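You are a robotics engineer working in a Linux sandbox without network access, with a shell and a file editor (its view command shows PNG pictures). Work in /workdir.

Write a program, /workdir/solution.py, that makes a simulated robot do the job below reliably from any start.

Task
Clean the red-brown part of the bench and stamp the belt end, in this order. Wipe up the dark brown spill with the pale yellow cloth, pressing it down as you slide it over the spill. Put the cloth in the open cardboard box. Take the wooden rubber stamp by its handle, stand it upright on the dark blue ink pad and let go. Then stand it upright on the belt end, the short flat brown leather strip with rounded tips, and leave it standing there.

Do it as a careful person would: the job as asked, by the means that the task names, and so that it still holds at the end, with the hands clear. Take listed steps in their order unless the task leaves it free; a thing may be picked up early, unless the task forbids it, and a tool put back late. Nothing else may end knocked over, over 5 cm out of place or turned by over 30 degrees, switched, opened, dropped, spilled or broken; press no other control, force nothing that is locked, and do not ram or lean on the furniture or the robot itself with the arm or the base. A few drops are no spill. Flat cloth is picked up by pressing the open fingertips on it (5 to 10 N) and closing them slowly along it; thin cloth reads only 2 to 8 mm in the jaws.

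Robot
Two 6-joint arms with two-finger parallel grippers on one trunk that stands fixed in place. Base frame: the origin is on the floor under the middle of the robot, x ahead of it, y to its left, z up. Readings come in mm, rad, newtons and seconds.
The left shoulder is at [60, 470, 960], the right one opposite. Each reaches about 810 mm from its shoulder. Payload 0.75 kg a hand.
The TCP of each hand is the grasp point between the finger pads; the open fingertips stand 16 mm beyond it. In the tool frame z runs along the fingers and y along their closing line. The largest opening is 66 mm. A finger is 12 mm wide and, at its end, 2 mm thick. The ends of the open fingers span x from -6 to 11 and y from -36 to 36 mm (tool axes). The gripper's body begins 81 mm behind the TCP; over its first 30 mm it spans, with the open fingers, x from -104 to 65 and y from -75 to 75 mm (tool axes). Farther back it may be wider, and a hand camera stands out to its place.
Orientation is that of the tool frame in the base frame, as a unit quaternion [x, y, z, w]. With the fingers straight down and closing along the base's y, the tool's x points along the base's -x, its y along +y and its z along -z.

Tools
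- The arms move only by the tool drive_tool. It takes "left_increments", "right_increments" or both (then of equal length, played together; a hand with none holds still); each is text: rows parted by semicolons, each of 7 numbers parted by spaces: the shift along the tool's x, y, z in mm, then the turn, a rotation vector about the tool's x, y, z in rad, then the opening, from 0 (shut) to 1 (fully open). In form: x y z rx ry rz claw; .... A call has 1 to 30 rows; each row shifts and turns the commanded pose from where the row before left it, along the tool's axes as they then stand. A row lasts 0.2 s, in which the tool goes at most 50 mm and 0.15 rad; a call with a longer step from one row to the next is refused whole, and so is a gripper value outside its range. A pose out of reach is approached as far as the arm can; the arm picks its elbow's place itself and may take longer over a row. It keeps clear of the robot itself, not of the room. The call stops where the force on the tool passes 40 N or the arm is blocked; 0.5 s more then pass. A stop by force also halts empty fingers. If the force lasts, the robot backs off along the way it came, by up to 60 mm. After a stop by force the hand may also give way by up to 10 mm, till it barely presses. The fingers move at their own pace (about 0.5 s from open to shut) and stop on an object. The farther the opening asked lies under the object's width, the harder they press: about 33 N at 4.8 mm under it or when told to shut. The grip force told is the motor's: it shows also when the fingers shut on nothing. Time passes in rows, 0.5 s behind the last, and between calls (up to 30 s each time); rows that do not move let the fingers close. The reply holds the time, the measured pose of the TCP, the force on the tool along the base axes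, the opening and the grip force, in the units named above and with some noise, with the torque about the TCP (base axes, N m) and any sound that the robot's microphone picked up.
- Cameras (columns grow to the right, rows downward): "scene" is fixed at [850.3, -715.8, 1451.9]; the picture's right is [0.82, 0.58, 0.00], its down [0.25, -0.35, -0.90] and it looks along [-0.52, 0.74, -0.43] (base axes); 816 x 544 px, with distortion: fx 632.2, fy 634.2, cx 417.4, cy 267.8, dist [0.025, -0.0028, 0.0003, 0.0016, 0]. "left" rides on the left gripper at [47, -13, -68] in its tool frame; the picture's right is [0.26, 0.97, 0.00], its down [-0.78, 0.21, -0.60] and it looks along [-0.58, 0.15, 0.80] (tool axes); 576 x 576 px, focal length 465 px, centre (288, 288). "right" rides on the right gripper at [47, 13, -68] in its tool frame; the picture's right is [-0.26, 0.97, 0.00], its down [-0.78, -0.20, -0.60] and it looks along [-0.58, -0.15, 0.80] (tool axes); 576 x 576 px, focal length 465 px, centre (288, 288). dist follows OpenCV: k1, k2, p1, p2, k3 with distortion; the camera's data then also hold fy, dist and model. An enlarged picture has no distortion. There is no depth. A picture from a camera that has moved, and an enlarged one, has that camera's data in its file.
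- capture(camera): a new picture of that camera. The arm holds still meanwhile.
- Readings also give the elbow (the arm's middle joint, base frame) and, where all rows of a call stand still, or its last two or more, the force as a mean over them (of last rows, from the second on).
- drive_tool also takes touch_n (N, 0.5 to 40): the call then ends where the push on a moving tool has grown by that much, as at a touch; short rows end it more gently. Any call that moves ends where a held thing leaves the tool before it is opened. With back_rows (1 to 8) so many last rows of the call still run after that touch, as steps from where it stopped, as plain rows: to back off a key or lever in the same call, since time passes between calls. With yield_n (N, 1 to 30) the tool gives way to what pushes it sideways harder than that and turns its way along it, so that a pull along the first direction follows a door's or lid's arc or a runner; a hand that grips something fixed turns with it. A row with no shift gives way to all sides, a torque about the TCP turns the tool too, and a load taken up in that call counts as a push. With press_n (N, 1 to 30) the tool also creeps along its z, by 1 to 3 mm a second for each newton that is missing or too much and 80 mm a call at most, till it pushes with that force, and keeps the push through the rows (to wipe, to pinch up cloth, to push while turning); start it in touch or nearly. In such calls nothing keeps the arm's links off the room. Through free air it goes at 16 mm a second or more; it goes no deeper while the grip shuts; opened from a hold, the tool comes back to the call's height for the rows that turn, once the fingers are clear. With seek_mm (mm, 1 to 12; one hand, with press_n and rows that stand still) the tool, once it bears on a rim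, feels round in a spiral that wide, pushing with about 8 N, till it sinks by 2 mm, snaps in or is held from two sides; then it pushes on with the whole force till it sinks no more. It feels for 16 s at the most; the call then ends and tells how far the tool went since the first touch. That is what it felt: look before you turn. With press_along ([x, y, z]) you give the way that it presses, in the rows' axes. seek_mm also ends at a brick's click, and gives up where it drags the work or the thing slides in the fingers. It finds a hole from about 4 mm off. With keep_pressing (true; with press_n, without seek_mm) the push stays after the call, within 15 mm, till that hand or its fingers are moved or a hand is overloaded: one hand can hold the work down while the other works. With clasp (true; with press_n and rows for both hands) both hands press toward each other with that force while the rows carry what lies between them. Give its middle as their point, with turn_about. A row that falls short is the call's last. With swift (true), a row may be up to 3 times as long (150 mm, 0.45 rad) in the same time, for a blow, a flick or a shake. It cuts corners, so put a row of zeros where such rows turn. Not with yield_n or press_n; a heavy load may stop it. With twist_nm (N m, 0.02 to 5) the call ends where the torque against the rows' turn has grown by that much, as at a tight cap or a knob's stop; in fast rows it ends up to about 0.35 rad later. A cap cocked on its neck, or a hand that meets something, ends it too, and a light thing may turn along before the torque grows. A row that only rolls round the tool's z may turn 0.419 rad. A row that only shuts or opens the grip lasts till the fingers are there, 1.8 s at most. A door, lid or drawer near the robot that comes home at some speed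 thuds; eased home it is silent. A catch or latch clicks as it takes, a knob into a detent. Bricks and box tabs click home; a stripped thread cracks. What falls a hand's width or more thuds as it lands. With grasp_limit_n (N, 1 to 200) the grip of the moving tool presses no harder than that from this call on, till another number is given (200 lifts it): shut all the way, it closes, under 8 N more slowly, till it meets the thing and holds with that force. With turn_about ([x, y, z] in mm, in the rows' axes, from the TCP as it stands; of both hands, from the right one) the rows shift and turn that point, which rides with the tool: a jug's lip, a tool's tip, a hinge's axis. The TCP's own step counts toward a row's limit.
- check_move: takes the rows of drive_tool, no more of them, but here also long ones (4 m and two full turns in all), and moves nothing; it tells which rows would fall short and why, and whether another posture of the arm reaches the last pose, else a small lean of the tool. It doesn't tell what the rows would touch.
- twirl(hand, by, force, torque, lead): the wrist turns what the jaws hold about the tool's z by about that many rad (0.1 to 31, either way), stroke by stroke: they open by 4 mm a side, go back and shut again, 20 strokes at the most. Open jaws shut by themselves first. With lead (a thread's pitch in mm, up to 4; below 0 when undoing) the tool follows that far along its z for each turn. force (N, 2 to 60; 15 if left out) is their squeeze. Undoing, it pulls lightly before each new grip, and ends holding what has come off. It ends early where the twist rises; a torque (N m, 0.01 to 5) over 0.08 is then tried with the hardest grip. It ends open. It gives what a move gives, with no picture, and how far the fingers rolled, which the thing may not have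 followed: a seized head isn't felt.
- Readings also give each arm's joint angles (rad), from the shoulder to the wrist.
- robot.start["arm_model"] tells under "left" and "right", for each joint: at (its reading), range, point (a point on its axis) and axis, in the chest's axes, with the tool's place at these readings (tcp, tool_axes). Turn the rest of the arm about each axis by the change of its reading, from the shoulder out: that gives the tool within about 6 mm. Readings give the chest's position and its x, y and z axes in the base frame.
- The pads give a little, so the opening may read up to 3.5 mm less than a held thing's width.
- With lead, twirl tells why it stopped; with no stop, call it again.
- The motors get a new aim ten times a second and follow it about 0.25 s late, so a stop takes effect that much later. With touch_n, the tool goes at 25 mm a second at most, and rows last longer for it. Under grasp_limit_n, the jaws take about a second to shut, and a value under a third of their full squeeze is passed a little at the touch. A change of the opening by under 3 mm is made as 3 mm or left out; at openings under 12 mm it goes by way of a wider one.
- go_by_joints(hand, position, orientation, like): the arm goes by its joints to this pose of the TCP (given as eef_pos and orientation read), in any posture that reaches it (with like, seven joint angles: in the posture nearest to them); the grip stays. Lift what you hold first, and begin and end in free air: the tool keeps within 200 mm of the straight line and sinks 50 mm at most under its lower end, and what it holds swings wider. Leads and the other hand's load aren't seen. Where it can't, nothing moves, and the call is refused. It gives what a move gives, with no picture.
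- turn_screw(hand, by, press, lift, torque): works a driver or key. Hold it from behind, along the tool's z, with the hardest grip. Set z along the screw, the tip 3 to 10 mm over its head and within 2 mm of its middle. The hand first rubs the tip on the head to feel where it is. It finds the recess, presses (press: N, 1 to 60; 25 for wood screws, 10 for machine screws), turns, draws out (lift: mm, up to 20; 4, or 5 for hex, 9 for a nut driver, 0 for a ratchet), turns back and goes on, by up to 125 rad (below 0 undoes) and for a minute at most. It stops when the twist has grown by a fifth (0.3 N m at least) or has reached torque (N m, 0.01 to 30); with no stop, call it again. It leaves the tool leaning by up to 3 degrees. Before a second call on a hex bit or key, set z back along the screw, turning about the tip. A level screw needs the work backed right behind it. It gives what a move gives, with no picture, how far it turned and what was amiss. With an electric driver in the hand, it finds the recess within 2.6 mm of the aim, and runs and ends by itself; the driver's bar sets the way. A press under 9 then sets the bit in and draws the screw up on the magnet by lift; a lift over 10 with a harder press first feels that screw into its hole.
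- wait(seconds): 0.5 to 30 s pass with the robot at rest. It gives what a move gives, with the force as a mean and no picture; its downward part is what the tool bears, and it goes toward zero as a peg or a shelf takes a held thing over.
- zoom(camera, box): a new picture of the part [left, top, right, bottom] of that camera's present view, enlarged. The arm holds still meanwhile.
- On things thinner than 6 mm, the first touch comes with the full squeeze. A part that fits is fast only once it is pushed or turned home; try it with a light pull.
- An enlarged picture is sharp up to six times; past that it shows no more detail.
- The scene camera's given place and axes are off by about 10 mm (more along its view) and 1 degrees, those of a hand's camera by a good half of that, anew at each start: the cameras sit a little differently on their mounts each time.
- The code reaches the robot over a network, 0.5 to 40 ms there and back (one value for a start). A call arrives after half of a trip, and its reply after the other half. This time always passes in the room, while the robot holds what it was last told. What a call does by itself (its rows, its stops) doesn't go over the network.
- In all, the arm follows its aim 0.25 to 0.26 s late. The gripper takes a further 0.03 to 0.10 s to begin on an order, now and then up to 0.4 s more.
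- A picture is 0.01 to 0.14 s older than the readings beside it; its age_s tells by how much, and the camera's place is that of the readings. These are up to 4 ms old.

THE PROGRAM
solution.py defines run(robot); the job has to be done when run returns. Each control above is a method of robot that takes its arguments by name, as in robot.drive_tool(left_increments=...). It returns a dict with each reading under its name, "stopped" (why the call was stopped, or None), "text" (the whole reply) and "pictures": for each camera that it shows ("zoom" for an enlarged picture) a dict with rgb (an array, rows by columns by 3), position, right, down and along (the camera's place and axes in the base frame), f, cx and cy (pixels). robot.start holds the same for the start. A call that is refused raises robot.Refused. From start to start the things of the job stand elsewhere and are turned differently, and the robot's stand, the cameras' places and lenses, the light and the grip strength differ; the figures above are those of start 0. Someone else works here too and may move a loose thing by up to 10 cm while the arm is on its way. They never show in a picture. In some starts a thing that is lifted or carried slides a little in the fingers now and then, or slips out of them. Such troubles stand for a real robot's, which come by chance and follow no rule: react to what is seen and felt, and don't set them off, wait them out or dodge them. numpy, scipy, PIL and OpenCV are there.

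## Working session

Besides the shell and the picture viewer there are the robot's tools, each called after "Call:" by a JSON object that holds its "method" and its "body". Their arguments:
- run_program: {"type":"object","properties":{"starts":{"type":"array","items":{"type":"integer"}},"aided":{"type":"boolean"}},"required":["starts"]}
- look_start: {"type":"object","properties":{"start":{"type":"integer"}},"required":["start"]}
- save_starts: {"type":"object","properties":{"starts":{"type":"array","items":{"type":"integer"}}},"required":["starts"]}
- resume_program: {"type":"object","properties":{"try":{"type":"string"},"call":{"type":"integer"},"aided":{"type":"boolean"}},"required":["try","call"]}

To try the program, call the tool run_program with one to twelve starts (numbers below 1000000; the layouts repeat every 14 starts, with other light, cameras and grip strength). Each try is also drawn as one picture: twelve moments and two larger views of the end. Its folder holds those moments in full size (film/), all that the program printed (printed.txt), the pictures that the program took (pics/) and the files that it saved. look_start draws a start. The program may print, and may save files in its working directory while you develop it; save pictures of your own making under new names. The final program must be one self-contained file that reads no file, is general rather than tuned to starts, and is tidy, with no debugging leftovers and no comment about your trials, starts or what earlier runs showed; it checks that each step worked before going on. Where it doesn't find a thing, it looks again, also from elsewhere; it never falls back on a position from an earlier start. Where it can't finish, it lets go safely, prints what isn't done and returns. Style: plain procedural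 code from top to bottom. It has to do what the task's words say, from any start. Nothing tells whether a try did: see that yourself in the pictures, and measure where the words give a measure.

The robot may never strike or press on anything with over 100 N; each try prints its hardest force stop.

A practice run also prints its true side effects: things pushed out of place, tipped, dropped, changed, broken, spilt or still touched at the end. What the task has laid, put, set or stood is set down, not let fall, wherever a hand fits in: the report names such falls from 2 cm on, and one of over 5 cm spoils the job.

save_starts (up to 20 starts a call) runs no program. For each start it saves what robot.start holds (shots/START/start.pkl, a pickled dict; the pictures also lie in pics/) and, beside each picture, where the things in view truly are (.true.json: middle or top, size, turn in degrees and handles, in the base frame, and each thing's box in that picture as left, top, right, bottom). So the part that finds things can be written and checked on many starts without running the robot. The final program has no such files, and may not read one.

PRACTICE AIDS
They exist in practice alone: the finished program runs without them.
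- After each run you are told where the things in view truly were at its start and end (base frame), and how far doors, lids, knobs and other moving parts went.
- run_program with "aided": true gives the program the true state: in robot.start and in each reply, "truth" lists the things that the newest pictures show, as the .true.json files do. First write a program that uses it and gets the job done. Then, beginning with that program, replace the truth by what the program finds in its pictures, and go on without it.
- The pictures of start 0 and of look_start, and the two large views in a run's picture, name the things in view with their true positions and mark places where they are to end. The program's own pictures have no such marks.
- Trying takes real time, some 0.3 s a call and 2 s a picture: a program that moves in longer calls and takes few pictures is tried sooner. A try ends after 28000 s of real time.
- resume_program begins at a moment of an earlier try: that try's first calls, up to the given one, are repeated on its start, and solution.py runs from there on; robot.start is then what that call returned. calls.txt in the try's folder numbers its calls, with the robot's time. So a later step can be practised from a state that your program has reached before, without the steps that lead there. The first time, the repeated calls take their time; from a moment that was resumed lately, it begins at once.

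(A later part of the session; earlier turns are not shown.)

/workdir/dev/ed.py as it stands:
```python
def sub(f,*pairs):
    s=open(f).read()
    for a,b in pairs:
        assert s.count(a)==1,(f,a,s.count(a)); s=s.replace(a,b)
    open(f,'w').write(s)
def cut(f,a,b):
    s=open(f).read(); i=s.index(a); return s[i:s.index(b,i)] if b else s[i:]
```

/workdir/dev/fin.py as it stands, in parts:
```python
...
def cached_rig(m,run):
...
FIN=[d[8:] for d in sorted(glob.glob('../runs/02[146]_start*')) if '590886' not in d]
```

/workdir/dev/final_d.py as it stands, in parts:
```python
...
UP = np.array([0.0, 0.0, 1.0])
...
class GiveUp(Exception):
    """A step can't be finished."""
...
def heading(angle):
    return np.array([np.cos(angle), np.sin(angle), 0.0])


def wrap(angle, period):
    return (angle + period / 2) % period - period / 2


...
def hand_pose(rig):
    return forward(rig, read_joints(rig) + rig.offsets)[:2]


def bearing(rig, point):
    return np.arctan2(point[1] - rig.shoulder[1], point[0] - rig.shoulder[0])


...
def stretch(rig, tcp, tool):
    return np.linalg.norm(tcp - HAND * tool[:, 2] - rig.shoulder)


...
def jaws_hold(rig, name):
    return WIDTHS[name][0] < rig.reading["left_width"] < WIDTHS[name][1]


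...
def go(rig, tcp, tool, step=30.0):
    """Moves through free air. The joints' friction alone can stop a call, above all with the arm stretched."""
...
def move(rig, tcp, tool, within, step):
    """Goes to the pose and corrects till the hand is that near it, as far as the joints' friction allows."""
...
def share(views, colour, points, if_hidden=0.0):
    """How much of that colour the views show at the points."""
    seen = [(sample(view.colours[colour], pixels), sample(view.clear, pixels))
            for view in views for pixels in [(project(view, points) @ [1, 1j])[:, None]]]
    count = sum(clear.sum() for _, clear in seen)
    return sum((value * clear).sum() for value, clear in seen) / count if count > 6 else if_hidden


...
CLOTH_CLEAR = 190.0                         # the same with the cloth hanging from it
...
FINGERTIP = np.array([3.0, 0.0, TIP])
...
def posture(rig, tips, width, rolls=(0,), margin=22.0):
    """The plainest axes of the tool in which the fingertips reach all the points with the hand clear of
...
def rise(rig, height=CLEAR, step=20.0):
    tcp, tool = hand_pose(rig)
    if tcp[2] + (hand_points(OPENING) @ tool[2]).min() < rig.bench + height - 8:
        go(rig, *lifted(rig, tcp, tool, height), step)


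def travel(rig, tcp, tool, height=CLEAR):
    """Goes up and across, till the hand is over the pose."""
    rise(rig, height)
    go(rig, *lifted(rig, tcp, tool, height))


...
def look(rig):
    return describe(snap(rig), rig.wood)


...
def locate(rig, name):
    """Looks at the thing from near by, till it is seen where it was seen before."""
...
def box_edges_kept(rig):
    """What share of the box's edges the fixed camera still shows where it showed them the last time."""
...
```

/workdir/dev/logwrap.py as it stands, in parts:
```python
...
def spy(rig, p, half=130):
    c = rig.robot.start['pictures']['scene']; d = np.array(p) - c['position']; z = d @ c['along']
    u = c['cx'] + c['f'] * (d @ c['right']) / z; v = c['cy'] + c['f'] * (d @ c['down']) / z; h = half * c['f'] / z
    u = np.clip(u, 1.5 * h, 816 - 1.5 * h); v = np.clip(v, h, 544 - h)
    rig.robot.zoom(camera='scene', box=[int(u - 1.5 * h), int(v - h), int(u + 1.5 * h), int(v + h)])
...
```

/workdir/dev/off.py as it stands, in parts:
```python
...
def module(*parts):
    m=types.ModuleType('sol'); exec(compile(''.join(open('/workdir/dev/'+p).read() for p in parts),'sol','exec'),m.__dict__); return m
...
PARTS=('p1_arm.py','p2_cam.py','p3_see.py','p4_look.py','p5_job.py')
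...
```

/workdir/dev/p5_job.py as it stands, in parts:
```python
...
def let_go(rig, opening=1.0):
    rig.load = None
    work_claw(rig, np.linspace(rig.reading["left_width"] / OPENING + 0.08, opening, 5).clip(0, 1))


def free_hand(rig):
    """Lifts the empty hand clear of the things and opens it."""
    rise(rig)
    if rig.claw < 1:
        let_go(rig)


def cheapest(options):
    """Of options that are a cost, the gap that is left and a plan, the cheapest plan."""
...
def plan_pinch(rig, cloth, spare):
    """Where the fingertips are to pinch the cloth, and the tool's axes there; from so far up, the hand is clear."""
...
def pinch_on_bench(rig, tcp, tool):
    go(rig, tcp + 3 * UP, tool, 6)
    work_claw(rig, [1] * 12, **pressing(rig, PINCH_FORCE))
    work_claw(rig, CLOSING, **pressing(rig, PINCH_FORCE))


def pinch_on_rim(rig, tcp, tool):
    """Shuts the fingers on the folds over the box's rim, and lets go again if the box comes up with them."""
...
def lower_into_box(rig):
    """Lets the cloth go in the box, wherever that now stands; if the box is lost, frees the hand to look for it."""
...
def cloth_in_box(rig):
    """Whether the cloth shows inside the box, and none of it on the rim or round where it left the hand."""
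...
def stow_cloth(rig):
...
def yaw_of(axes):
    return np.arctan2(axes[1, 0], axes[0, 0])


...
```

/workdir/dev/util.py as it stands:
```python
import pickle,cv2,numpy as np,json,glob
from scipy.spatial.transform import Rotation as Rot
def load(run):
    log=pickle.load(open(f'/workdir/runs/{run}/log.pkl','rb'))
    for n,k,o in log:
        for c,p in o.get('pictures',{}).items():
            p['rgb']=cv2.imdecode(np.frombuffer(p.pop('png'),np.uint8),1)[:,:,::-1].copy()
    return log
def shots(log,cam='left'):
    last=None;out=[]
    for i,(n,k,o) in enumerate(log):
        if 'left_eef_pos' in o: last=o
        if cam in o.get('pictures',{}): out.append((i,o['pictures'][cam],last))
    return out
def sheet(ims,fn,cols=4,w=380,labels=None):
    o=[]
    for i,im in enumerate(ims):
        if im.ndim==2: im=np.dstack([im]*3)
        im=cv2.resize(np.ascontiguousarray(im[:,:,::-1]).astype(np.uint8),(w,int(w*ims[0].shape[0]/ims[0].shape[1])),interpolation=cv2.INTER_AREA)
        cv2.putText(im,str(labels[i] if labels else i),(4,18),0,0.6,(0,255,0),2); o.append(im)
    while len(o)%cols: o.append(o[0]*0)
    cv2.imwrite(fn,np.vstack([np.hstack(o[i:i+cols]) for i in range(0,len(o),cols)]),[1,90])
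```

```bash
cd /workdir/dev; mkdir -p old5; cp p?_*.py old5/; sed -n 48,82p p5_job.py; sed -n 160,232p p5_job.py; cat logwrap.py build.sh
```

```text
    move(rig, tcp, tool, within=3, step=6)
    rig.scene = scene_picture(rig)
    work_claw(rig, CLOSING)
    go(rig, tcp + 35 * UP, tool, 6)
    if box_edges_kept(rig) < 0.44:
        go(rig, tcp, tool, 4)
        let_go(rig)
        locate(rig, "box")


def pick_cloth(rig):
    """Pinches the cloth near its middle, if a last look shows it still there, and lifts it."""
    for attempt in range(6):
        free_hand(rig)
        cloth = locate(rig, "cloth")
        draped = cloth.place[2] > rig.bench + 30
        tip, tool = plan_pinch(rig, cloth, 12 if draped else 0)
        tcp = tip - tool @ FINGERTIP
        travel(rig, tcp, tool)
        go(rig, tcp + 40 * UP, tool, 20)
        move(rig, tcp + 25 * UP, tool, within=5, step=20)
        if draped:
            pinch_on_rim(rig, tcp + (3, 0, 6)[attempt % 3] * UP, tool)
        elif share([look(rig)], "pale", cloth.places[::3]) > max(0.8 - 0.15 * attempt, 0.3):
            pinch_on_bench(rig, tcp, tool)
        note("pinched", hand_pose(rig)[0] - tcp)
        rise(rig, CLOTH_CLEAR, 15)
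        if jaws_hold(rig, "cloth"):
            rig.load, rig.came_from = "cloth", rig.came_from or (tip, 0.0)
            return
    raise GiveUp("the cloth can't be picked up")


def strokes(places, angle, beyond):
    """A path over the places, to and fro at that angle, that goes so far beyond them."""
    go(rig, tip - tool @ FINGERTIP, tool, 15)
    let_go(rig, 0.55)
    rig.things["cloth"].place = place
    free_hand(rig)


def plan_drop(rig, box):
    """The pose in which the fingers are as deep in the box as the hand allows, a little past its middle
    because the cloth trails toward the robot."""
    options, outward, across = [], heading(bearing(rig, box.place)), box.axes[:, 1]
    for nearer, height in product((0, 12, 24), (50, 62, 74, 86, 98)):
        tip = box.place + 18 * (across @ outward) * across - nearer * outward + height * UP
        cost, gap, tool = posture(rig, [tip], 36.0, margin=18.0)
        options.append((cost + 0.5 * nearer + 0.5 * height, gap, (tip, tool)))
    tip, tool = cheapest(options)
    return tip - tool @ FINGERTIP, tool


def lower_into_box(rig):
    """Lets the cloth go in the box, wherever that now stands; if the box is lost, frees the hand to look for it."""
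    confirmed = False
    for _ in range(3):
        box = rig.things["box"]
        tcp, tool = plan_drop(rig, box)
        travel(rig, tcp, tool, CLOTH_CLEAR)
        if box_edges_kept(rig) > 0.7 or confirmed:
            go(rig, tcp + 12 * UP, tool, 12)
            move(rig, tcp, tool, within=7, step=5)
            note("down", hand_pose(rig)[0] - tcp)
            spy(rig, box.place + 70 * UP, 170)
            let_go(rig, 0.55)
            rig.things["cloth"].place = box.place
            rise(rig, CLEAR + 30)
            return
        found = recognise(rig, look_at(rig, box.place, 520, (105, 115), height=CLOTH_CLEAR), "box")
        note("box again", found and found.place - box.place, found and found.score)
        if not found:
            break
        rig.things["box"], confirmed = found, np.linalg.norm(found.place - box.place) < 6
    lay_cloth_down(rig, rig.came_from[0])
    locate(rig, "box")


def cloth_in_box(rig):
    """Whether the cloth shows inside the box, and none of it on the rim or round where it left the hand."""
    free_hand(rig)
    for name, distance, roll, least in [("cloth", 330, 0, 0.03), ("box", 420, 0.6, 0.02), ("box", 420, -0.6, 0.01)]:
        view = look_at(rig, rig.things[name].place + 35 * UP, distance, roll=roll)
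        box = rig.things["box"] = recognise(rig, view, "box") or rig.things["box"]
        inside = share([view], "yellow", box.place + block((-85, 85), (-55, 55), (66, 66)) @ box.axes.T)
        outside = search(rig, [view], "cloth")
        note("in box", inside, outside and outside.place)
        if outside:
            rig.things["cloth"] = outside
            return False
        if inside > least:
            return True
    return False


def stow_cloth(rig):
    for _ in range(5):
        with suppress(Slipped):
            if not rig.load:
                pick_cloth(rig)
            lower_into_box(rig)
        if cloth_in_box(rig):
            return
    raise GiveUp("the cloth doesn't lie in the box")


# ---------------------------------------------------------------- the stamp


# ---- development wrapper (not part of the final program) ----
import pickle as _pk, copy as _copy
_R = []
def _say(*a):
    print(*a, file=open('notes.txt', 'a'))
def note(tag, *values):
    r = _R[0]; o = [e[2] for e in r.log if 'left_width' in e[2]][-1]
    def f(v):
        if isinstance(v, np.ndarray) and v.shape == (3, 3):
            return 'lean %.0f yaw %.0f' % (np.degrees(np.arccos(-v[2, 2])), np.degrees(np.arctan2(-v[1, 0], -v[0, 0])))
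        return np.round(np.float64(v), 2).tolist() if isinstance(v, (np.ndarray, float, np.floating)) else v
    _say('#%d t%.0f' % (len(r.log) - 1, o['time']), tag, *[f(v) for v in values], '| w', o['left_width'], o['left_finger_force'], 'F', o['left_wrist_force'], (o.get('stopped') or '')[:60])
def spy(rig, p, half=130):
    c = rig.robot.start['pictures']['scene']; d = np.array(p) - c['position']; z = d @ c['along']
    u = c['cx'] + c['f'] * (d @ c['right']) / z; v = c['cy'] + c['f'] * (d @ c['down']) / z; h = half * c['f'] / z
    u = np.clip(u, 1.5 * h, 816 - 1.5 * h); v = np.clip(v, h, 544 - h)
    rig.robot.zoom(camera='scene', box=[int(u - 1.5 * h), int(v - h), int(u + 1.5 * h), int(v + h)])
class _Log:
    def __init__(s, r):
        s._r = r; s.start = r.start; s.Refused = r.Refused; s.log = [('start', {}, s._pack(r.start))]; s.states = {}
    def _pack(s, out):
        o = dict(out)
        o['pictures'] = {}
        for c, p in (out.get('pictures') or {}).items():
            q = dict(p); q['png'] = cv2.imencode('.png', np.ascontiguousarray(q.pop('rgb')[:, :, ::-1]))[1].tobytes(); o['pictures'][c] = q
        return o
    def __getattr__(s, n):
        f = getattr(s._r, n)
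        def g(**k):
            out = f(**k); s.log.append((n, k, s._pack(out)))
            if out.get('stopped'): [p('#%d STOPPED' % (len(s.log) - 1), out['stopped'][:110], out.get('left_wrist_force')) for p in (print, _say)]
            if n in ('capture', 'zoom') and _RIG:
                s.states[len(s.log) - 1] = _pk.dumps({a: b for a, b in vars(_RIG[0]).items() if a not in ('robot', 'reading', 'inland', 'scene')})
            return out
        return g
_run = run; _make_rig = make_rig; _RIG = []
def make_rig(robot):
    _RIG.append(_make_rig(robot)); return _RIG[-1]
def run(robot):
    r = _Log(robot); _R[:] = [r]; _RIG.clear()
    try:
        _run(r)
    finally:
        _pk.dump(r.log, open('log.pkl', 'wb')); _pk.dump((r.states, getattr(_RIG[0], 'inland', None)), open('states.pkl', 'wb'))
#!/bin/bash
# usage: build.sh part1 part2 ...  -> /workdir/solution.py
cd /workdir/dev; cat "$@" > ../solution.py; python -m py_compile ../solution.py && wc -l ../solution.py
```

```bash
cd /workdir/dev; cat > e10.py <<'EOF'
from ed import sub,cut
f="p5_job.py"
sub(f,
 ('''    if box_edges_kept(rig) < 0.44:
        go(rig, tcp, tool, 4)
        let_go(rig)
        locate(rig, "box")
''','''    rig.things["cloth"].place = rig.things["box"].place
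    if box_edges_kept(rig) < 0.2:
        go(rig, tcp + 4 * UP, tool, 4)
        let_go(rig)
        locate(rig, "box")
'''),
 (cut(f,'def pick_cloth','def strokes'),'''def is_draped(rig):
    return rig.things["cloth"].place[2] > rig.bench + 30


def pinch_cloth(rig, attempt):
    """Pinches the cloth near its middle, if a last look shows it still there, and lifts it; returns whether it did."""
    cloth = rig.things["cloth"]
    tip, tool = plan_pinch(rig, cloth, 12 if is_draped(rig) else 0)
    tcp = tip - tool @ FINGERTIP
    travel(rig, tcp, tool)
    go(rig, tcp + 40 * UP, tool, 20)
    move(rig, tcp + 25 * UP, tool, within=5, step=20)
    if is_draped(rig):
        pinch_on_rim(rig, tcp + (3, 0, 6)[attempt % 3] * UP, tool)
    elif share([look(rig)], "pale", cloth.places[::3]) > max(0.8 - 0.15 * attempt, 0.3):
        pinch_on_bench(rig, tcp, tool)
    note("pinched", hand_pose(rig)[0] - tcp)
    rise(rig, CLOTH_CLEAR, 15)
    if jaws_hold(rig, "cloth"):
        rig.load, rig.came_from = "cloth", rig.came_from or (tip, 0.0)
    return rig.load is not None


def pick_cloth(rig):
    for attempt in range(6):
        free_hand(rig)
        locate(rig, "cloth")
        if pinch_cloth(rig, attempt):
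            return
    raise GiveUp("the cloth can't be picked up")


'''),
 (cut(f,'def plan_drop','def lower_into_box'),'''SWEEP, DROP_ROLL, AHEAD = 35, 0, 8


def plan_drop(rig, box):
    options, outward, (along, across) = [], heading(bearing(rig, box.place)), box.axes.T[:2]
    stroke = np.copysign(SWEEP * (across @ outward), along @ outward) * along
    roll = np.clip(np.degrees(wrap(bearing(rig, box.place) - yaw_of(box.axes), np.pi)), -DROP_ROLL, DROP_ROLL)
    for nearer, height in product((0, 12, 24), (50, 62, 74, 86, 98)):
        tip = box.place + AHEAD * (across @ outward) * across - nearer * outward + height * UP
        tips = np.array([tip - stroke, tip + stroke])
        cost, gap, tool = posture(rig, tips, 36.0, (roll,), margin=18.0)
        options.append((cost + 0.5 * nearer + 0.5 * height, gap, (tips, tool)))
    tips, tool = cheapest(options)
    return *(tips - tool @ FINGERTIP), tool


'''),
 ("        tcp, tool = plan_drop(rig, box)\n","        tcp, end, tool = plan_drop(rig, box)\n"),
 ('''            note("down", hand_pose(rig)[0] - tcp)
            spy(rig, box.place + 70 * UP, 170)
''','''            note("down", hand_pose(rig)[0] - tcp, tcp - box.place)
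            spy(rig, box.place + 70 * UP, 170)
            go(rig, end, tool, 8)
            note("swept", hand_pose(rig)[0] - end)
            spy(rig, box.place + 70 * UP, 170)
'''),
 (cut(f,'def stow_cloth','    raise GiveUp("the cloth doesn'),'''def stow_cloth(rig):
    for attempt in range(7):
        with suppress(Slipped):
            if not rig.load and not is_draped(rig):
                pick_cloth(rig)
            if rig.load or pinch_cloth(rig, attempt):
                lower_into_box(rig)
        if cloth_in_box(rig):
            return
'''))
EOF
python e10.py
cat > t43.py <<'EOF'
from fin import *
m=module(*PARTS); last={}
def note(tag,*v):
    if tag=='plan': last['gap']=v[1]
m.note=note
seen=set()
for run in FIN:
    st=int(run.split('start')[1])%14
    if st in seen or not os.path.exists(f'cache/{run}.pkl'): continue
    seen.add(st); rig,view,P=cached_rig(m,run); box=rig.things['box']; out=[]
    for m.SWEEP,m.DROP_ROLL,m.AHEAD in [(0,0,18),(35,0,8),(0,90,8),(0,60,8)]:
        t=time.time()
        try:
            a,b,tool=m.plan_drop(rig,box); tip=(a+b)/2+tool@m.FINGERTIP-box.place
            out.append('h%.0f r%+.0f lean%.0f gap%.0f st%.0f %.1fs'%(tip[2],tip@m.heading(m.bearing(rig,box.place)),np.degrees(np.arccos(-tool[2,2])),last['gap'],max(m.stretch(rig,x,tool) for x in (a,b)),time.time()-t))
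        except m.GiveUp: out.append('none')
    print(st,'rel %.0f'%np.degrees(m.wrap(m.bearing(rig,box.place)-m.yaw_of(box.axes),np.pi)),' | '.join(out))
EOF
python t43.py
```

```text
2 rel 54 h50 r+12 lean27 gap19 st577 0.1s | h50 r+5 lean27 gap19 st587 0.1s | h50 r+5 lean27 gap22 st569 0.1s | h50 r+5 lean27 gap22 st569 0.1s
7 rel 63 h62 r+14 lean33 gap22 st575 0.1s | h62 r+6 lean36 gap18 st571 0.1s | h50 r+6 lean30 gap18 st573 0.1s | h50 r+6 lean30 gap17 st573 0.1s
4 rel -79 h74 r+17 lean42 gap20 st580 0.2s | h62 r-4 lean39 gap20 st573 0.2s | h62 r+8 lean36 gap19 st586 0.2s | h74 r+8 lean42 gap18 st569 0.2s
11 rel -79 h74 r+5 lean45 gap18 st582 0.2s | h74 r-4 lean48 gap22 st571 0.2s | h74 r+8 lean45 gap18 st582 0.2s | h86 r+8 lean51 gap18 st567 0.2s
8 rel 2 h62 r+0 lean36 gap19 st588 0.1s | h62 r+0 lean36 gap19 st589 0.1s | h62 r+0 lean36 gap19 st588 0.1s | h62 r+0 lean36 gap19 st588 0.1s
9 rel 79 h62 r+5 lean39 gap19 st571 0.1s | h62 r+8 lean39 gap18 st580 0.1s | h62 r+8 lean36 gap19 st581 0.2s | h74 r+8 lean39 gap21 st575 0.2s
5 rel -1 h74 r-24 lean48 gap21 st577 0.2s | h74 r-24 lean48 gap20 st577 0.2s | h74 r-24 lean48 gap21 st577 0.2s | h74 r-24 lean48 gap21 st577 0.2s
10 rel -89 h50 r+6 lean33 gap16 st578 0.1s | h50 r-4 lean33 gap20 st569 0.1s | h50 r+8 lean30 gap18 st588 0.1s | h62 r+8 lean33 gap17 st582 0.2s
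3 rel -82 h62 r-6 lean39 gap20 st575 0.2s | h62 r-4 lean42 gap18 st572 0.2s | h74 r+8 lean45 gap19 st569 0.2s | h74 r+8 lean42 gap17 st580 0.2s
6 rel 0 h62 r-24 lean39 gap20 st572 0.2s | h62 r-24 lean39 gap20 st572 0.2s | h62 r-24 lean39 gap20 st572 0.2s | h62 r-24 lean39 gap20 st572 0.2s
1 rel -85 h50 r+18 lean27 gap19 st574 0.1s | h50 r+8 lean27 gap20 st569 0.1s | h50 r+8 lean24 gap26 st573 0.1s | h50 r+8 lean24 gap19 st575 0.1s
0 rel -53 h74 r+12 lean45 gap17 st581 0.2s | h86 r+5 lean51 gap17 st575 0.2s | h74 r+5 lean45 gap19 st574 0.2s | h74 r+5 lean45 gap19 st574 0.2s
13 rel -6 h62 r-24 lean39 gap20 st578 0.2s | h62 r-24 lean39 gap17 st582 0.2s | h62 r-24 lean39 gap20 st578 0.2s | h62 r-24 lean39 gap20 st578 0.2s
12 rel 81 h86 r-6 lean63 gap19 st575 0.1s | h86 r-4 lean63 gap19 st584 0.1s | h98 r+8 lean63 gap19 st590 0.2s | h98 r-4 lean60 gap16 st587 0.2s
```

```bash
cd /workdir/dev; cat > nostamp.py <<'EOF'

def stand_stamp_on(rig, name):
    spy(rig, rig.things["box"].place + 50 * UP, 130)
    raise GiveUp("test build ends here")
EOF
./build.sh p1_arm.py p2_cam.py p3_see.py p4_look.py p5_job.py nostamp.py logwrap.py
```

```text
1460 ../solution.py
```

Call:
{"method": "run_program", "body": {"starts": [439590,194798,542080,565545,748715,813751,740051,177459,509083,691366,66862,31675]}}

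```text
start 439590: the program ran to its end; ended at 131 s after 70 calls; force stops 0; side effects: none; picture: runs/033_start439590/film.png
truly, at the start (base frame, mm): polishing cloth middle [701.0, 259.0, 886.0], its own corners [[600.0, 256.0, 886.0], [702.0, 163.0, 886.0], [798.0, 261.0, 888.0], [697.0, 354.0, 886.0]], 100% lying open; offcut box middle [515.0, -28.0, 920.0], turned 33.0 degrees; rubber stamp middle [549.0, 356.0, 924.0], turned -73.0 degrees; ink pad middle [432.0, 125.0, 892.0], turned -35.0 degrees; belt end blank middle [325.0, 113.0, 887.0], turned -45.0 degrees
truly, at the end (base frame, mm): polishing cloth middle [540.0, -9.0, 909.0], its own corners [[483.0, 22.0, 890.0], [549.0, -33.0, 892.0], [606.0, -12.0, 891.0], [509.0, 8.0, 890.0]], 30% lying open; offcut box middle [515.0, -28.0, 920.0], turned 32.0 degrees; rubber stamp middle [549.0, 356.0, 924.0], turned -73.0 degrees; ink pad middle [432.0, 125.0, 892.0], turned -35.0 degrees; belt end blank middle [325.0, 113.0, 887.0], turned -45.0 degrees
truly, parts that move: sanding drum turns from 0 (shut) to 360 (open) degrees: 0 at the start, 0 to 0 on the way, 0 at the end; rotary tool switch slides from 0 (shut) to 7 (open) mm: 0 at the start, 0 to 0 on the way, 0 at the end
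Stopped: test build ends here. Not done: stand the stamp on the ink pad; stand the stamp on the belt end.

start 194798: the program ran to its end; ended at 127 s after 71 calls; force stops 0; side effects: none; picture: runs/033_start194798/film.png
truly, at the start (base frame, mm): polishing cloth middle [701.0, 259.0, 886.0], its own corners [[600.0, 256.0, 886.0], [702.0, 163.0, 886.0], [798.0, 261.0, 888.0], [697.0, 354.0, 886.0]], 100% lying open; offcut box middle [489.0, -6.0, 920.0], turned -103.0 degrees; rubber stamp middle [503.0, 394.0, 924.0], turned -25.0 degrees; ink pad middle [373.0, 225.0, 892.0], turned -72.0 degrees; belt end blank middle [325.0, 113.0, 887.0], turned -45.0 degrees
truly, at the end (base frame, mm): polishing cloth middle [491.0, -18.0, 912.0], its own corners [[464.0, 41.0, 892.0], [501.0, -19.0, 890.0], [543.0, -12.0, 890.0], [466.0, 0.0, 901.0]], 27% lying open; offcut box middle [489.0, -6.0, 920.0], turned -103.0 degrees; rubber stamp middle [503.0, 394.0, 924.0], turned -25.0 degrees; ink pad middle [373.0, 225.0, 892.0], turned -72.0 degrees; belt end blank middle [325.0, 113.0, 887.0], turned -45.0 degrees; small leather offcut middle [468.0, 43.0, 890.0], turned -104.0 degrees
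truly, parts that move: sanding drum turns from 0 (shut) to 360 (open) degrees: 0 at the start, 0 to 0 on the way, 0 at the end; rotary tool switch slides from 0 (shut) to 7 (open) mm: 0 at the start, 0 to 0 on the way, 0 at the end
Stopped: test build ends here. Not done: stand the stamp on the ink pad; stand the stamp on the belt end.

start 542080: the program ran to its end; ended at 136 s after 70 calls; force stops 0; side effects: none; picture: runs/033_start542080/film.png
truly, at the start (base frame, mm): polishing cloth middle [736.0, 224.0, 886.0], its own corners [[636.0, 221.0, 886.0], [737.0, 128.0, 886.0], [833.0, 226.0, 888.0], [732.0, 319.0, 886.0]], 100% lying open; offcut box middle [536.0, -48.0, 920.0], turned 6.0 degrees; rubber stamp middle [542.0, 310.0, 924.0], turned 172.0 degrees; ink pad middle [452.0, 128.0, 892.0], turned 24.0 degrees; belt end blank middle [361.0, 78.0, 887.0], turned -45.0 degrees
truly, at the end (base frame, mm): polishing cloth middle [565.0, -46.0, 906.0], its own corners [[500.0, -11.0, 892.0], [558.0, -94.0, 894.0], [607.0, -57.0, 892.0], [550.0, -15.0, 892.0]], 30% lying open; offcut box middle [536.0, -48.0, 920.0], turned 6.0 degrees; rubber stamp middle [542.0, 310.0, 924.0], turned 172.0 degrees; ink pad middle [452.0, 128.0, 892.0], turned 24.0 degrees; belt end blank middle [361.0, 78.0, 887.0], turned -45.0 degrees
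truly, parts that move: sanding drum turns from 0 (shut) to 360 (open) degrees: 0 at the start, 0 to 0 on the way, 0 at the end; rotary tool switch slides from 0 (shut) to 7 (open) mm: 0 at the start, 0 to 0 on the way, 0 at the end
Stopped: test build ends here. Not done: stand the stamp on the ink pad; stand the stamp on the belt end.

start 565545: the program ran to its end; ended at 128 s after 71 calls; force stops 0; side effects: none; picture: runs/033_start565545/film.png
truly, at the start (base frame, mm): polishing cloth middle [701.0, 259.0, 886.0], its own corners [[600.0, 256.0, 886.0], [702.0, 163.0, 886.0], [798.0, 261.0, 888.0], [697.0, 354.0, 886.0]], 100% lying open; offcut box middle [466.0, -12.0, 920.0], turned 35.0 degrees; rubber stamp middle [576.0, 348.0, 924.0], turned 41.0 degrees; ink pad middle [392.0, 206.0, 892.0], turned -70.0 degrees; belt end blank middle [325.0, 113.0, 887.0], turned -45.0 degrees; small leather offcut middle [486.0, 40.0, 890.0], turned 31.0 degrees
truly, at the end (base frame, mm): polishing cloth middle [498.0, -3.0, 907.0], its own corners [[479.0, 78.0, 890.0], [474.0, -16.0, 890.0], [507.0, -60.0, 941.0], [491.0, -13.0, 890.0]], 31% lying open; offcut box middle [466.0, -12.0, 920.0], turned 35.0 degrees; rubber stamp middle [576.0, 348.0, 924.0], turned 41.0 degrees; ink pad middle [392.0, 206.0, 892.0], turned -70.0 degrees; belt end blank middle [325.0, 113.0, 887.0], turned -45.0 degrees
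truly, parts that move: sanding drum turns from 0 (shut) to 360 (open) degrees: 0 at the start, 0 to 0 on the way, 0 at the end; rotary tool switch slides from 0 (shut) to 7 (open) mm: 0 at the start, 0 to 0 on the way, 0 at the end
Stopped: test build ends here. Not done: stand the stamp on the ink pad; stand the stamp on the belt end.

start 748715: the program ran to its end; ended at 130 s after 71 calls; force stops 0; side effects: none; picture: runs/033_start748715/film.png
truly, at the start (base frame, mm): polishing cloth middle [701.0, 259.0, 886.0], its own corners [[600.0, 256.0, 886.0], [702.0, 163.0, 886.0], [798.0, 261.0, 888.0], [697.0, 354.0, 886.0]], 100% lying open; offcut box middle [523.0, -23.0, 920.0], turned -125.0 degrees; rubber stamp middle [506.0, 342.0, 924.0], turned -166.0 degrees; ink pad middle [409.0, 283.0, 892.0], turned 142.0 degrees; belt end blank middle [325.0, 113.0, 887.0], turned -45.0 degrees; small leather offcut middle [523.0, 31.0, 890.0], turned -127.0 degrees
truly, at the end (base frame, mm): polishing cloth middle [509.0, -54.0, 909.0], its own corners [[451.0, -9.0, 890.0], [535.0, -49.0, 890.0], [564.0, -44.0, 898.0], [508.0, -30.0, 896.0]], 33% lying open; offcut box middle [523.0, -23.0, 920.0], turned -126.0 degrees; rubber stamp middle [506.0, 342.0, 924.0], turned -166.0 degrees; ink pad middle [409.0, 283.0, 892.0], turned 142.0 degrees; belt end blank middle [325.0, 113.0, 887.0], turned -45.0 degrees
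truly, parts that move: sanding drum turns from 0 (shut) to 360 (open) degrees: 0 at the start, 0 to 0 on the way, 0 at the end; rotary tool switch slides from 0 (shut) to 7 (open) mm: 0 at the start, 0 to 0 on the way, 0 at the end
Stopped: test build ends here. Not done: stand the stamp on the ink pad; stand the stamp on the belt end.

start 813751: the program ran to its end; ended at 127 s after 70 calls; force stops 0; side effects: none; picture: runs/033_start813751/film.png
truly, at the start (base frame, mm): polishing cloth middle [701.0, 259.0, 886.0], its own corners [[600.0, 256.0, 886.0], [702.0, 163.0, 886.0], [798.0, 261.0, 888.0], [697.0, 354.0, 886.0]], 100% lying open; offcut box middle [466.0, -12.0, 920.0], turned 35.0 degrees; rubber stamp middle [576.0, 348.0, 924.0], turned 41.0 degrees; ink pad middle [392.0, 206.0, 892.0], turned -70.0 degrees; belt end blank middle [325.0, 113.0, 887.0], turned -45.0 degrees
truly, at the end (base frame, mm): polishing cloth middle [501.0, 10.0, 909.0], its own corners [[457.0, 47.0, 892.0], [477.0, -5.0, 896.0], [519.0, -31.0, 892.0], [480.0, -8.0, 890.0]], 33% lying open; offcut box middle [466.0, -12.0, 920.0], turned 35.0 degrees; rubber stamp middle [576.0, 348.0, 924.0], turned 41.0 degrees; ink pad middle [392.0, 206.0, 892.0], turned -70.0 degrees; belt end blank middle [325.0, 113.0, 887.0], turned -45.0 degrees; small leather offcut middle [486.0, 40.0, 890.0], turned 31.0 degrees
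truly, parts that move: sanding drum turns from 0 (shut) to 360 (open) degrees: 0 at the start, 0 to 0 on the way, 0 at the end; rotary tool switch slides from 0 (shut) to 7 (open) mm: 0 at the start, 0 to 0 on the way, 0 at the end
Stopped: test build ends here. Not done: stand the stamp on the ink pad; stand the stamp on the belt end.

start 740051: the program ran to its end; ended at 135 s after 71 calls; force stops 0; side effects: none; picture: runs/033_start740051/film.png
truly, at the start (base frame, mm): polishing cloth middle [701.0, 259.0, 886.0], its own corners [[600.0, 256.0, 886.0], [702.0, 163.0, 886.0], [798.0, 261.0, 888.0], [697.0, 354.0, 886.0]], 100% lying open; offcut box middle [555.0, -33.0, 920.0], turned -146.0 degrees; rubber stamp middle [538.0, 332.0, 924.0], turned 43.0 degrees; ink pad middle [422.0, 286.0, 892.0], turned 89.0 degrees; belt end blank middle [325.0, 113.0, 887.0], turned -45.0 degrees
truly, at the end (base frame, mm): polishing cloth middle [567.0, -20.0, 903.0], its own corners [[488.0, 1.0, 895.0], [574.0, -17.0, 891.0], [601.0, -43.0, 893.0], [575.0, 37.0, 892.0]], 35% lying open; offcut box middle [555.0, -33.0, 920.0], turned -146.0 degrees; rubber stamp middle [538.0, 332.0, 924.0], turned 43.0 degrees; ink pad middle [422.0, 286.0, 892.0], turned 89.0 degrees; belt end blank middle [325.0, 113.0, 887.0], turned -45.0 degrees
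truly, parts that move: sanding drum turns from 0 (shut) to 360 (open) degrees: 0 at the start, 0 to 0 on the way, 0 at the end; rotary tool switch slides from 0 (shut) to 7 (open) mm: 0 at the start, 0 to 0 on the way, 0 at the end
Stopped: test build ends here. Not done: stand the stamp on the ink pad; stand the stamp on the belt end.

start 177459: the program ran to its end; ended at 129 s after 71 calls; force stops 0; side effects: none; picture: runs/033_start177459/film.png
truly, at the start (base frame, mm): polishing cloth middle [701.0, 259.0, 886.0], its own corners [[600.0, 256.0, 886.0], [702.0, 163.0, 886.0], [798.0, 261.0, 888.0], [697.0, 354.0, 886.0]], 100% lying open; offcut box middle [523.0, -23.0, 920.0], turned -125.0 degrees; rubber stamp middle [506.0, 342.0, 924.0], turned -166.0 degrees; ink pad middle [409.0, 283.0, 892.0], turned 142.0 degrees; belt end blank middle [325.0, 113.0, 887.0], turned -45.0 degrees
truly, at the end (base frame, mm): polishing cloth middle [506.0, -48.0, 910.0], its own corners [[461.0, 4.0, 890.0], [503.0, -66.0, 892.0], [564.0, -56.0, 893.0], [510.0, -28.0, 890.0]], 32% lying open; offcut box middle [523.0, -23.0, 920.0], turned -126.0 degrees; rubber stamp middle [506.0, 342.0, 924.0], turned -166.0 degrees; ink pad middle [409.0, 283.0, 892.0], turned 142.0 degrees; belt end blank middle [325.0, 113.0, 887.0], turned -45.0 degrees
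truly, parts that move: sanding drum turns from 0 (shut) to 360 (open) degrees: 0 at the start, 0 to 0 on the way, 0 at the end; rotary tool switch slides from 0 (shut) to 7 (open) mm: 0 at the start, 0 to 0 on the way, 0 at the end
Stopped: test build ends here. Not done: stand the stamp on the ink pad; stand the stamp on the belt end.

start 509083: the program ran to its end; ended at 131 s after 70 calls; force stops 0; side effects: none; picture: runs/033_start509083/film.png
truly, at the start (base frame, mm): polishing cloth middle [701.0, 259.0, 886.0], its own corners [[600.0, 256.0, 886.0], [702.0, 163.0, 886.0], [798.0, 261.0, 888.0], [697.0, 354.0, 886.0]], 100% lying open; offcut box middle [466.0, -12.0, 920.0], turned 35.0 degrees; rubber stamp middle [576.0, 348.0, 924.0], turned 41.0 degrees; ink pad middle [392.0, 206.0, 892.0], turned -70.0 degrees; belt end blank middle [325.0, 113.0, 887.0], turned -45.0 degrees; small leather offcut middle [412.0, -12.0, 890.0], turned 52.0 degrees
truly, at the end (base frame, mm): polishing cloth middle [495.0, 7.0, 906.0], its own corners [[489.0, 81.0, 890.0], [466.0, -10.0, 897.0], [501.0, -56.0, 890.0], [474.0, -4.0, 893.0]], 34% lying open; offcut box middle [466.0, -12.0, 920.0], turned 35.0 degrees; rubber stamp middle [576.0, 348.0, 924.0], turned 41.0 degrees; ink pad middle [392.0, 206.0, 892.0], turned -70.0 degrees; belt end blank middle [325.0, 113.0, 887.0], turned -45.0 degrees
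truly, parts that move: sanding drum turns from 0 (shut) to 360 (open) degrees: 0 at the start, 0 to 0 on the way, 0 at the end; rotary tool switch slides from 0 (shut) to 7 (open) mm: 0 at the start, 0 to 0 on the way, 0 at the end
Stopped: test build ends here. Not done: stand the stamp on the ink pad; stand the stamp on the belt end.

start 691366: the program ran to its end; ended at 125 s after 70 calls; force stops 0; side effects: none; picture: runs/033_start691366/film.png
truly, at the start (base frame, mm): polishing cloth middle [701.0, 259.0, 886.0], its own corners [[600.0, 256.0, 886.0], [702.0, 163.0, 886.0], [798.0, 261.0, 888.0], [697.0, 354.0, 886.0]], 100% lying open; offcut box middle [515.0, -28.0, 920.0], turned 33.0 degrees; rubber stamp middle [549.0, 356.0, 924.0], turned -73.0 degrees; ink pad middle [432.0, 125.0, 892.0], turned -35.0 degrees; belt end blank middle [325.0, 113.0, 887.0], turned -45.0 degrees
truly, at the end (base frame, mm): polishing cloth middle [535.0, -17.0, 907.0], its own corners [[452.0, -18.0, 892.0], [530.0, -23.0, 898.0], [607.0, -40.0, 907.0], [507.0, 1.0, 890.0]], 33% lying open; offcut box middle [515.0, -28.0, 920.0], turned 32.0 degrees; rubber stamp middle [549.0, 356.0, 924.0], turned -73.0 degrees; ink pad middle [432.0, 125.0, 892.0], turned -35.0 degrees; belt end blank middle [325.0, 113.0, 887.0], turned -45.0 degrees
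truly, parts that move: sanding drum turns from 0 (shut) to 360 (open) degrees: 0 at the start, 0 to 0 on the way, 0 at the end; rotary tool switch slides from 0 (shut) to 7 (open) mm: 0 at the start, 0 to 0 on the way, 0 at the end
Stopped: test build ends here. Not done: stand the stamp on the ink pad; stand the stamp on the belt end.

start 66862: the program ran to its end; ended at 129 s after 70 calls; force stops 0; side effects: none; picture: runs/033_start66862/film.png
truly, at the start (base frame, mm): polishing cloth middle [736.0, 224.0, 886.0], its own corners [[636.0, 221.0, 886.0], [737.0, 128.0, 886.0], [833.0, 226.0, 888.0], [732.0, 319.0, 886.0]], 100% lying open; offcut box middle [605.0, -55.0, 920.0], turned 55.0 degrees; rubber stamp middle [547.0, 354.0, 924.0], turned -154.0 degrees; ink pad middle [441.0, 130.0, 892.0], turned -35.0 degrees; belt end blank middle [361.0, 78.0, 887.0], turned -45.0 degrees
truly, at the end (base frame, mm): polishing cloth middle [578.0, -98.0, 902.0], its own corners [[549.0, -30.0, 899.0], [581.0, -133.0, 890.0], [614.0, -79.0, 901.0], [582.0, -63.0, 892.0]], 35% lying open; offcut box middle [605.0, -55.0, 920.0], turned 55.0 degrees; rubber stamp middle [547.0, 354.0, 924.0], turned -154.0 degrees; ink pad middle [441.0, 130.0, 892.0], turned -35.0 degrees; belt end blank middle [361.0, 78.0, 887.0], turned -45.0 degrees
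truly, parts that move: sanding drum turns from 0 (shut) to 360 (open) degrees: 0 at the start, 0 to 0 on the way, 0 at the end; rotary tool switch slides from 0 (shut) to 7 (open) mm: 0 at the start, 0 to 0 on the way, 0 at the end
Stopped: test build ends here. Not done: stand the stamp on the ink pad; stand the stamp on the belt end.

start 31675: the program ran to its end; ended at 130 s after 71 calls; force stops 0; side effects: none; picture: runs/033_start31675/film.png
truly, at the start (base frame, mm): polishing cloth middle [701.0, 259.0, 886.0], its own corners [[600.0, 256.0, 886.0], [702.0, 163.0, 886.0], [798.0, 261.0, 888.0], [697.0, 354.0, 886.0]], 100% lying open; offcut box middle [510.0, -6.0, 920.0], turned -109.0 degrees; rubber stamp middle [564.0, 316.0, 924.0], turned -73.0 degrees; ink pad middle [394.0, 258.0, 892.0], turned -69.0 degrees; belt end blank middle [325.0, 113.0, 887.0], turned -45.0 degrees; small leather offcut middle [465.0, -39.0, 890.0], turned -108.0 degrees
truly, at the end (base frame, mm): polishing cloth middle [499.0, -33.0, 906.0], its own corners [[467.0, 32.0, 890.0], [488.0, 1.0, 890.0], [499.0, -38.0, 890.0], [526.0, -7.0, 890.0]], 32% lying open; offcut box middle [510.0, -6.0, 920.0], turned -110.0 degrees; rubber stamp middle [564.0, 316.0, 924.0], turned -73.0 degrees; ink pad middle [394.0, 258.0, 892.0], turned -69.0 degrees; belt end blank middle [325.0, 113.0, 887.0], turned -45.0 degrees; small leather offcut middle [495.0, 45.0, 890.0], turned -111.0 degrees
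truly, parts that move: sanding drum turns from 0 (shut) to 360 (open) degrees: 0 at the start, 0 to 0 on the way, 0 at the end; rotary tool switch slides from 0 (shut) to 7 (open) mm: 0 at the start, 0 to 0 on the way, 0 at the end
Stopped: test build ends here. Not done: stand the stamp on the ink pad; stand the stamp on the belt end.
```

```bash
cd /workdir/dev; cat > t44.py <<'EOF'
import sys,glob,cv2,numpy as np
from util import sheet
ims=[];lab=[]
for d in sorted(glob.glob(f'../runs/{sys.argv[2]}_start*')):
    Z=sorted(glob.glob(d+'/pics/*zoom*.png')); L=sorted(glob.glob(d+'/pics/*left.png'))
    crop=lambda z:(lambda im:cv2.resize(im[:,(im.shape[1]-im.shape[0])//2:][:,:im.shape[0]],(400,400)))(cv2.imread(z)[:,:,::-1])
    ims+=[crop(Z[-3]),crop(Z[-2]),np.ascontiguousarray(cv2.imread(L[-1])[:400,90:490,::-1])]; lab+=[d.split('start')[1]]*3
sheet(ims,sys.argv[1],6,260,lab)
EOF
python t44.py a.jpg 033; grep -h "down\|swept\|in box" ../runs/033_start*/notes.txt | cut -c1-130
```

```text
#60 t115 down [0.24, -0.4, -2.62] [20.81, 29.15, 76.32] | w 2.2 11.6 F [2.0, -1.4, 6.6] 
#62 t117 swept [-0.28, -0.16, -1.24] | w 2.2 11.2 F [-19.3, 22.2, -4.6] 
#69 t126 in box 0.14 None | w 66.0 0.1 F [0.4, -1.0, -7.8] 
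#60 t113 down [1.4, 2.68, 0.5] [9.12, 29.87, 65.62] | w 2.0 33.2 F [4.0, -3.9, 7.5] 
#62 t116 swept [0.18, 0.56, -3.6] | w 2.0 33.3 F [-20.7, 26.3, -6.9] 
#69 t124 in box 0.16 None | w 65.6 0.1 F [1.2, 1.1, -9.6] 
#60 t117 down [-0.19, -0.17, -2.48] [11.82, 32.21, 76.71] | w 2.0 32.7 F [-1.0, 2.4, 3.9] 
#62 t119 swept [-1.84, -0.12, -1.17] | w 2.0 33.1 F [-19.2, 21.9, -4.1] 
#69 t128 in box 0.13 None | w 66.0 0.0 F [6.9, -8.2, -0.5] 
#59 t117 down [-0.18, 0.16, 0.09] [-38.32, -10.59, 76.32] | w 2.3 12.7 F [4.0, -4.5, 6.4] 
#61 t120 swept [-0.64, 0.41, -0.7] | w 2.3 13.0 F [-21.2, 18.5, -4.7] 
#68 t129 in box 0.1 None | w 66.1 0.0 F [0.5, 1.5, -8.7] 
#59 t118 down [0.33, -0.61, 1.26] [-26.75, -23.22, 65.62] | w 2.0 33.1 F [18.2, -23.8, 3.4] 
#61 t120 swept [-0.45, 1.26, -2.68] | w 2.0 32.3 F [-19.2, 18.7, -5.1] 
#68 t128 in box 0.14 None | w 65.9 0.0 F [2.1, -2.2, -5.7] 
#59 t123 down [-0.63, -0.7, -0.2] [-34.35, -1.38, 98.4] | w 2.3 6.4 F [2.0, -1.5, 6.5] 
#61 t125 swept [-1.39, -0.98, -1.31] | w 2.3 6.6 F [-19.5, 19.2, -3.9] 
#68 t133 in box 0.08 None | w 65.6 0.1 F [6.8, -6.5, -2.5] 
#60 t115 down [-2.52, -0.64, -4.15] [-26.74, -23.23, 65.62] | w 2.8 4.5 F [16.1, -20.6, 1.6] 
#62 t117 swept [0.65, 0.17, 0.41] | w 2.8 4.7 F [-19.0, 19.0, -4.8] 
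#69 t125 in box 0.12 None | w 65.5 0.1 F [1.3, -0.3, -7.1] 
#59 t112 down [-2.06, -2.57, -2.01] [8.47, 40.9, 95.94] | w 2.0 32.4 F [4.6, -2.2, 4.3] 
#61 t115 swept [0.55, -0.37, 0.5] | w 2.0 33.0 F [-18.2, 22.4, -2.1] 
#68 t126 in box 0.09 None | w 66.1 0.1 F [-0.5, -0.1, -8.0] 
#59 t111 down [0.35, -0.51, 0.34] [-38.26, -10.67, 76.32] | w 2.2 8.7 F [3.1, -5.1, 6.4] 
#61 t114 swept [-0.3, -0.69, -2.45] | w 2.2 7.9 F [-20.7, 18.0, -5.1] 
#68 t122 in box 0.14 None | w 65.6 0.0 F [3.9, -2.9, -4.7] 
#60 t120 down [0.48, -0.19, 0.83] [-39.77, -9.74, 86.94] | w 2.0 33.2 F [4.3, -4.0, 7.4] 
#62 t123 swept [-1.03, 0.11, -3.82] | w 2.0 32.9 F [-23.7, 20.7, -3.1] 
#69 t132 in box 0.06 None | w 65.8 0.0 F [3.4, -2.9, -5.8] 
#60 t116 down [0.45, 0.91, -1.11] [20.72, 29.22, 76.32] | w 2.2 16.1 F [2.9, -2.6, 6.3] 
#62 t118 swept [0.34, -0.22, -0.9] | w 2.2 16.1 F [-18.9, 23.0, -4.7] 
#69 t128 in box 0.16 None | w 66.1 0.1 F [1.9, -1.1, -6.8] 
#59 t114 down [0.67, -1.05, -0.5] [-26.73, -23.24, 65.62] | w 2.0 33.1 F [3.5, -3.0, 5.6] 
#61 t116 swept [0.15, 1.32, -0.24] | w 2.0 32.8 F [-19.3, 18.5, -3.9] 
#68 t124 in box 0.12 None | w 66.0 0.1 F [-0.4, 0.9, -7.9] 
```

View /workdir/dev/a.jpg

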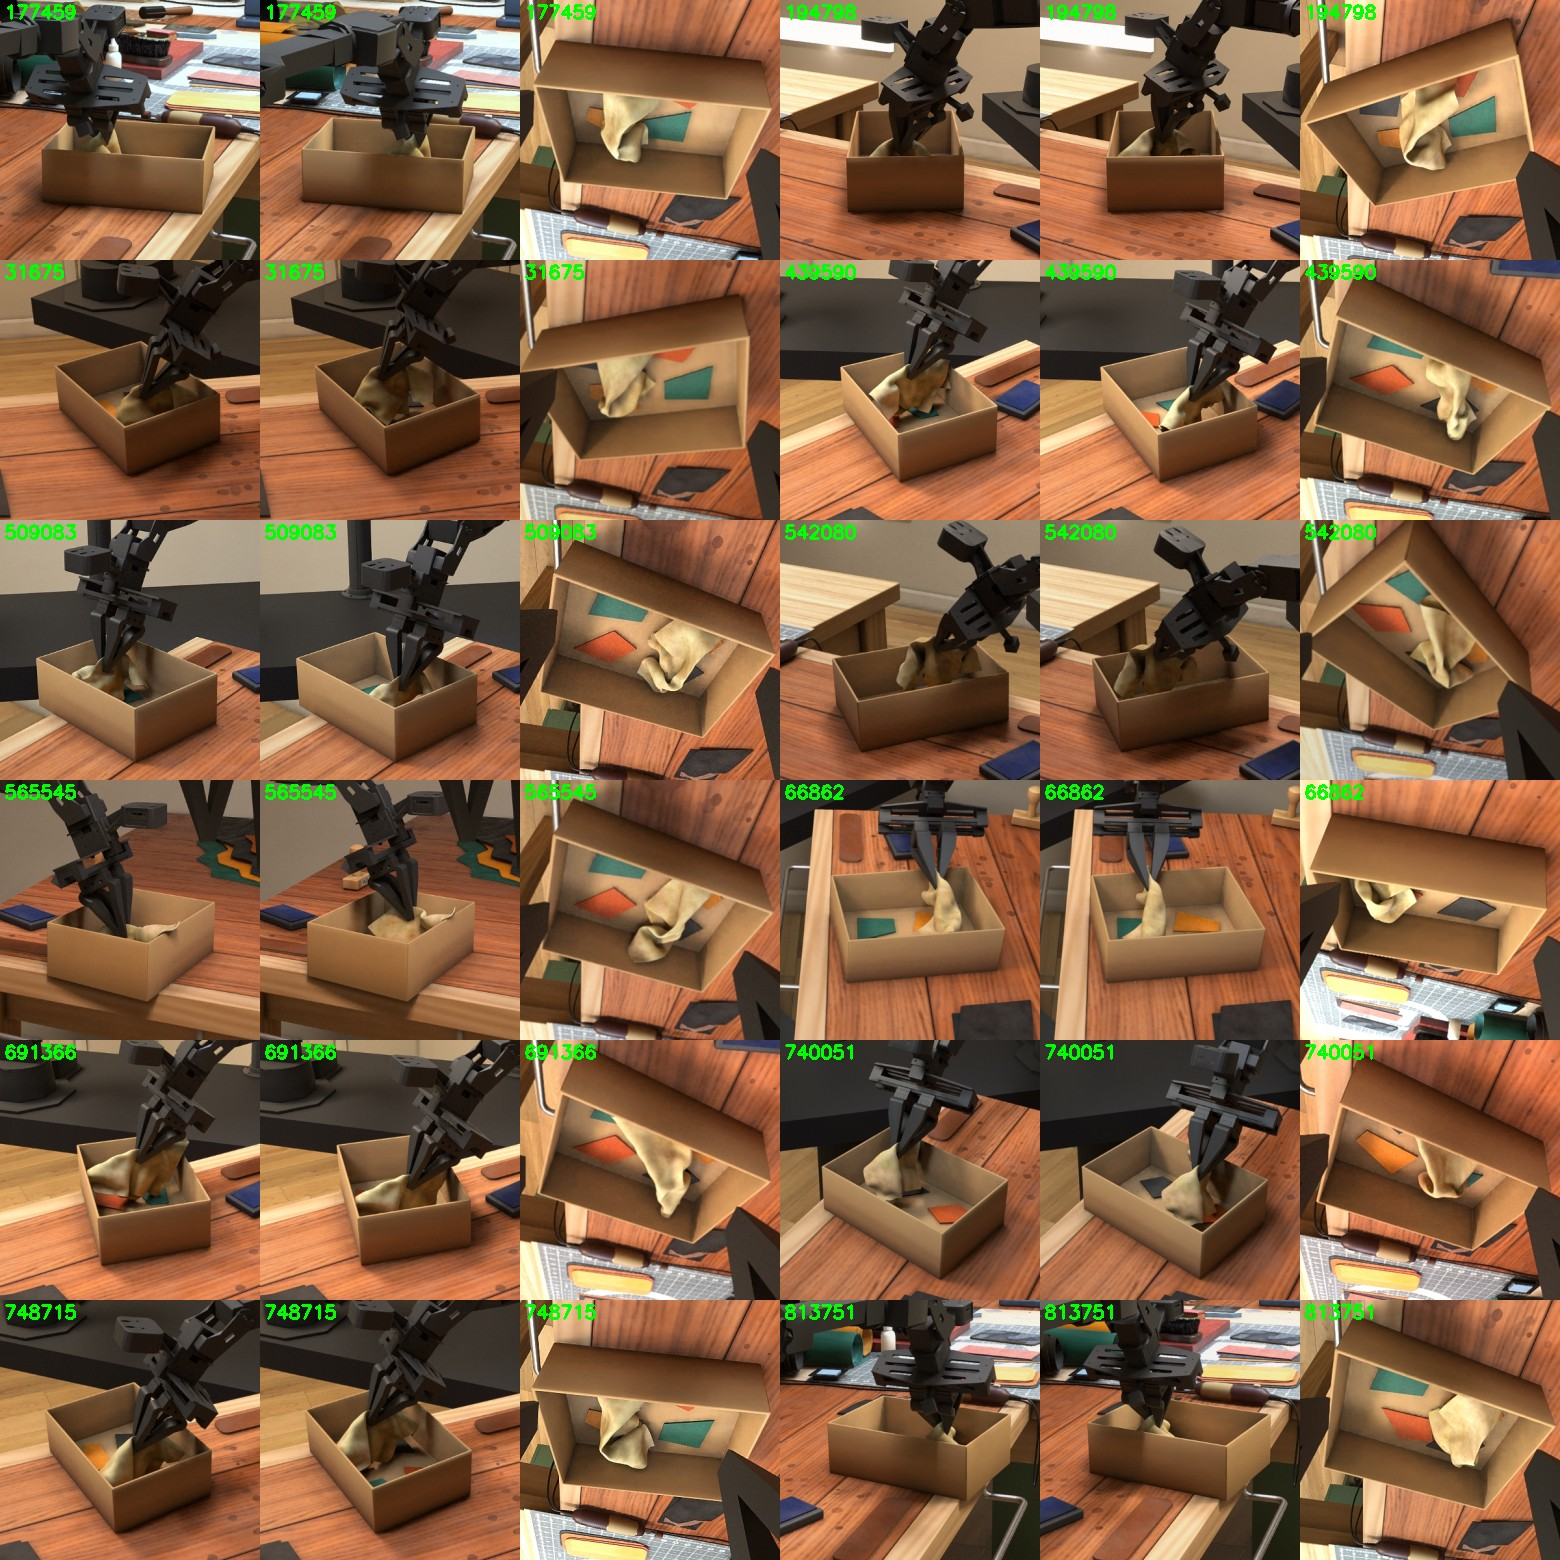

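```bash
cd /workdir/dev; sed -i 's/^SWEEP, DROP_ROLL, AHEAD = .*/SWEEP, DROP_ROLL, AHEAD = 0, 90, 8/' p5_job.py; ./build.sh p1_arm.py p2_cam.py p3_see.py p4_look.py p5_job.py nostamp.py logwrap.py
```

```text
1460 ../solution.py
```

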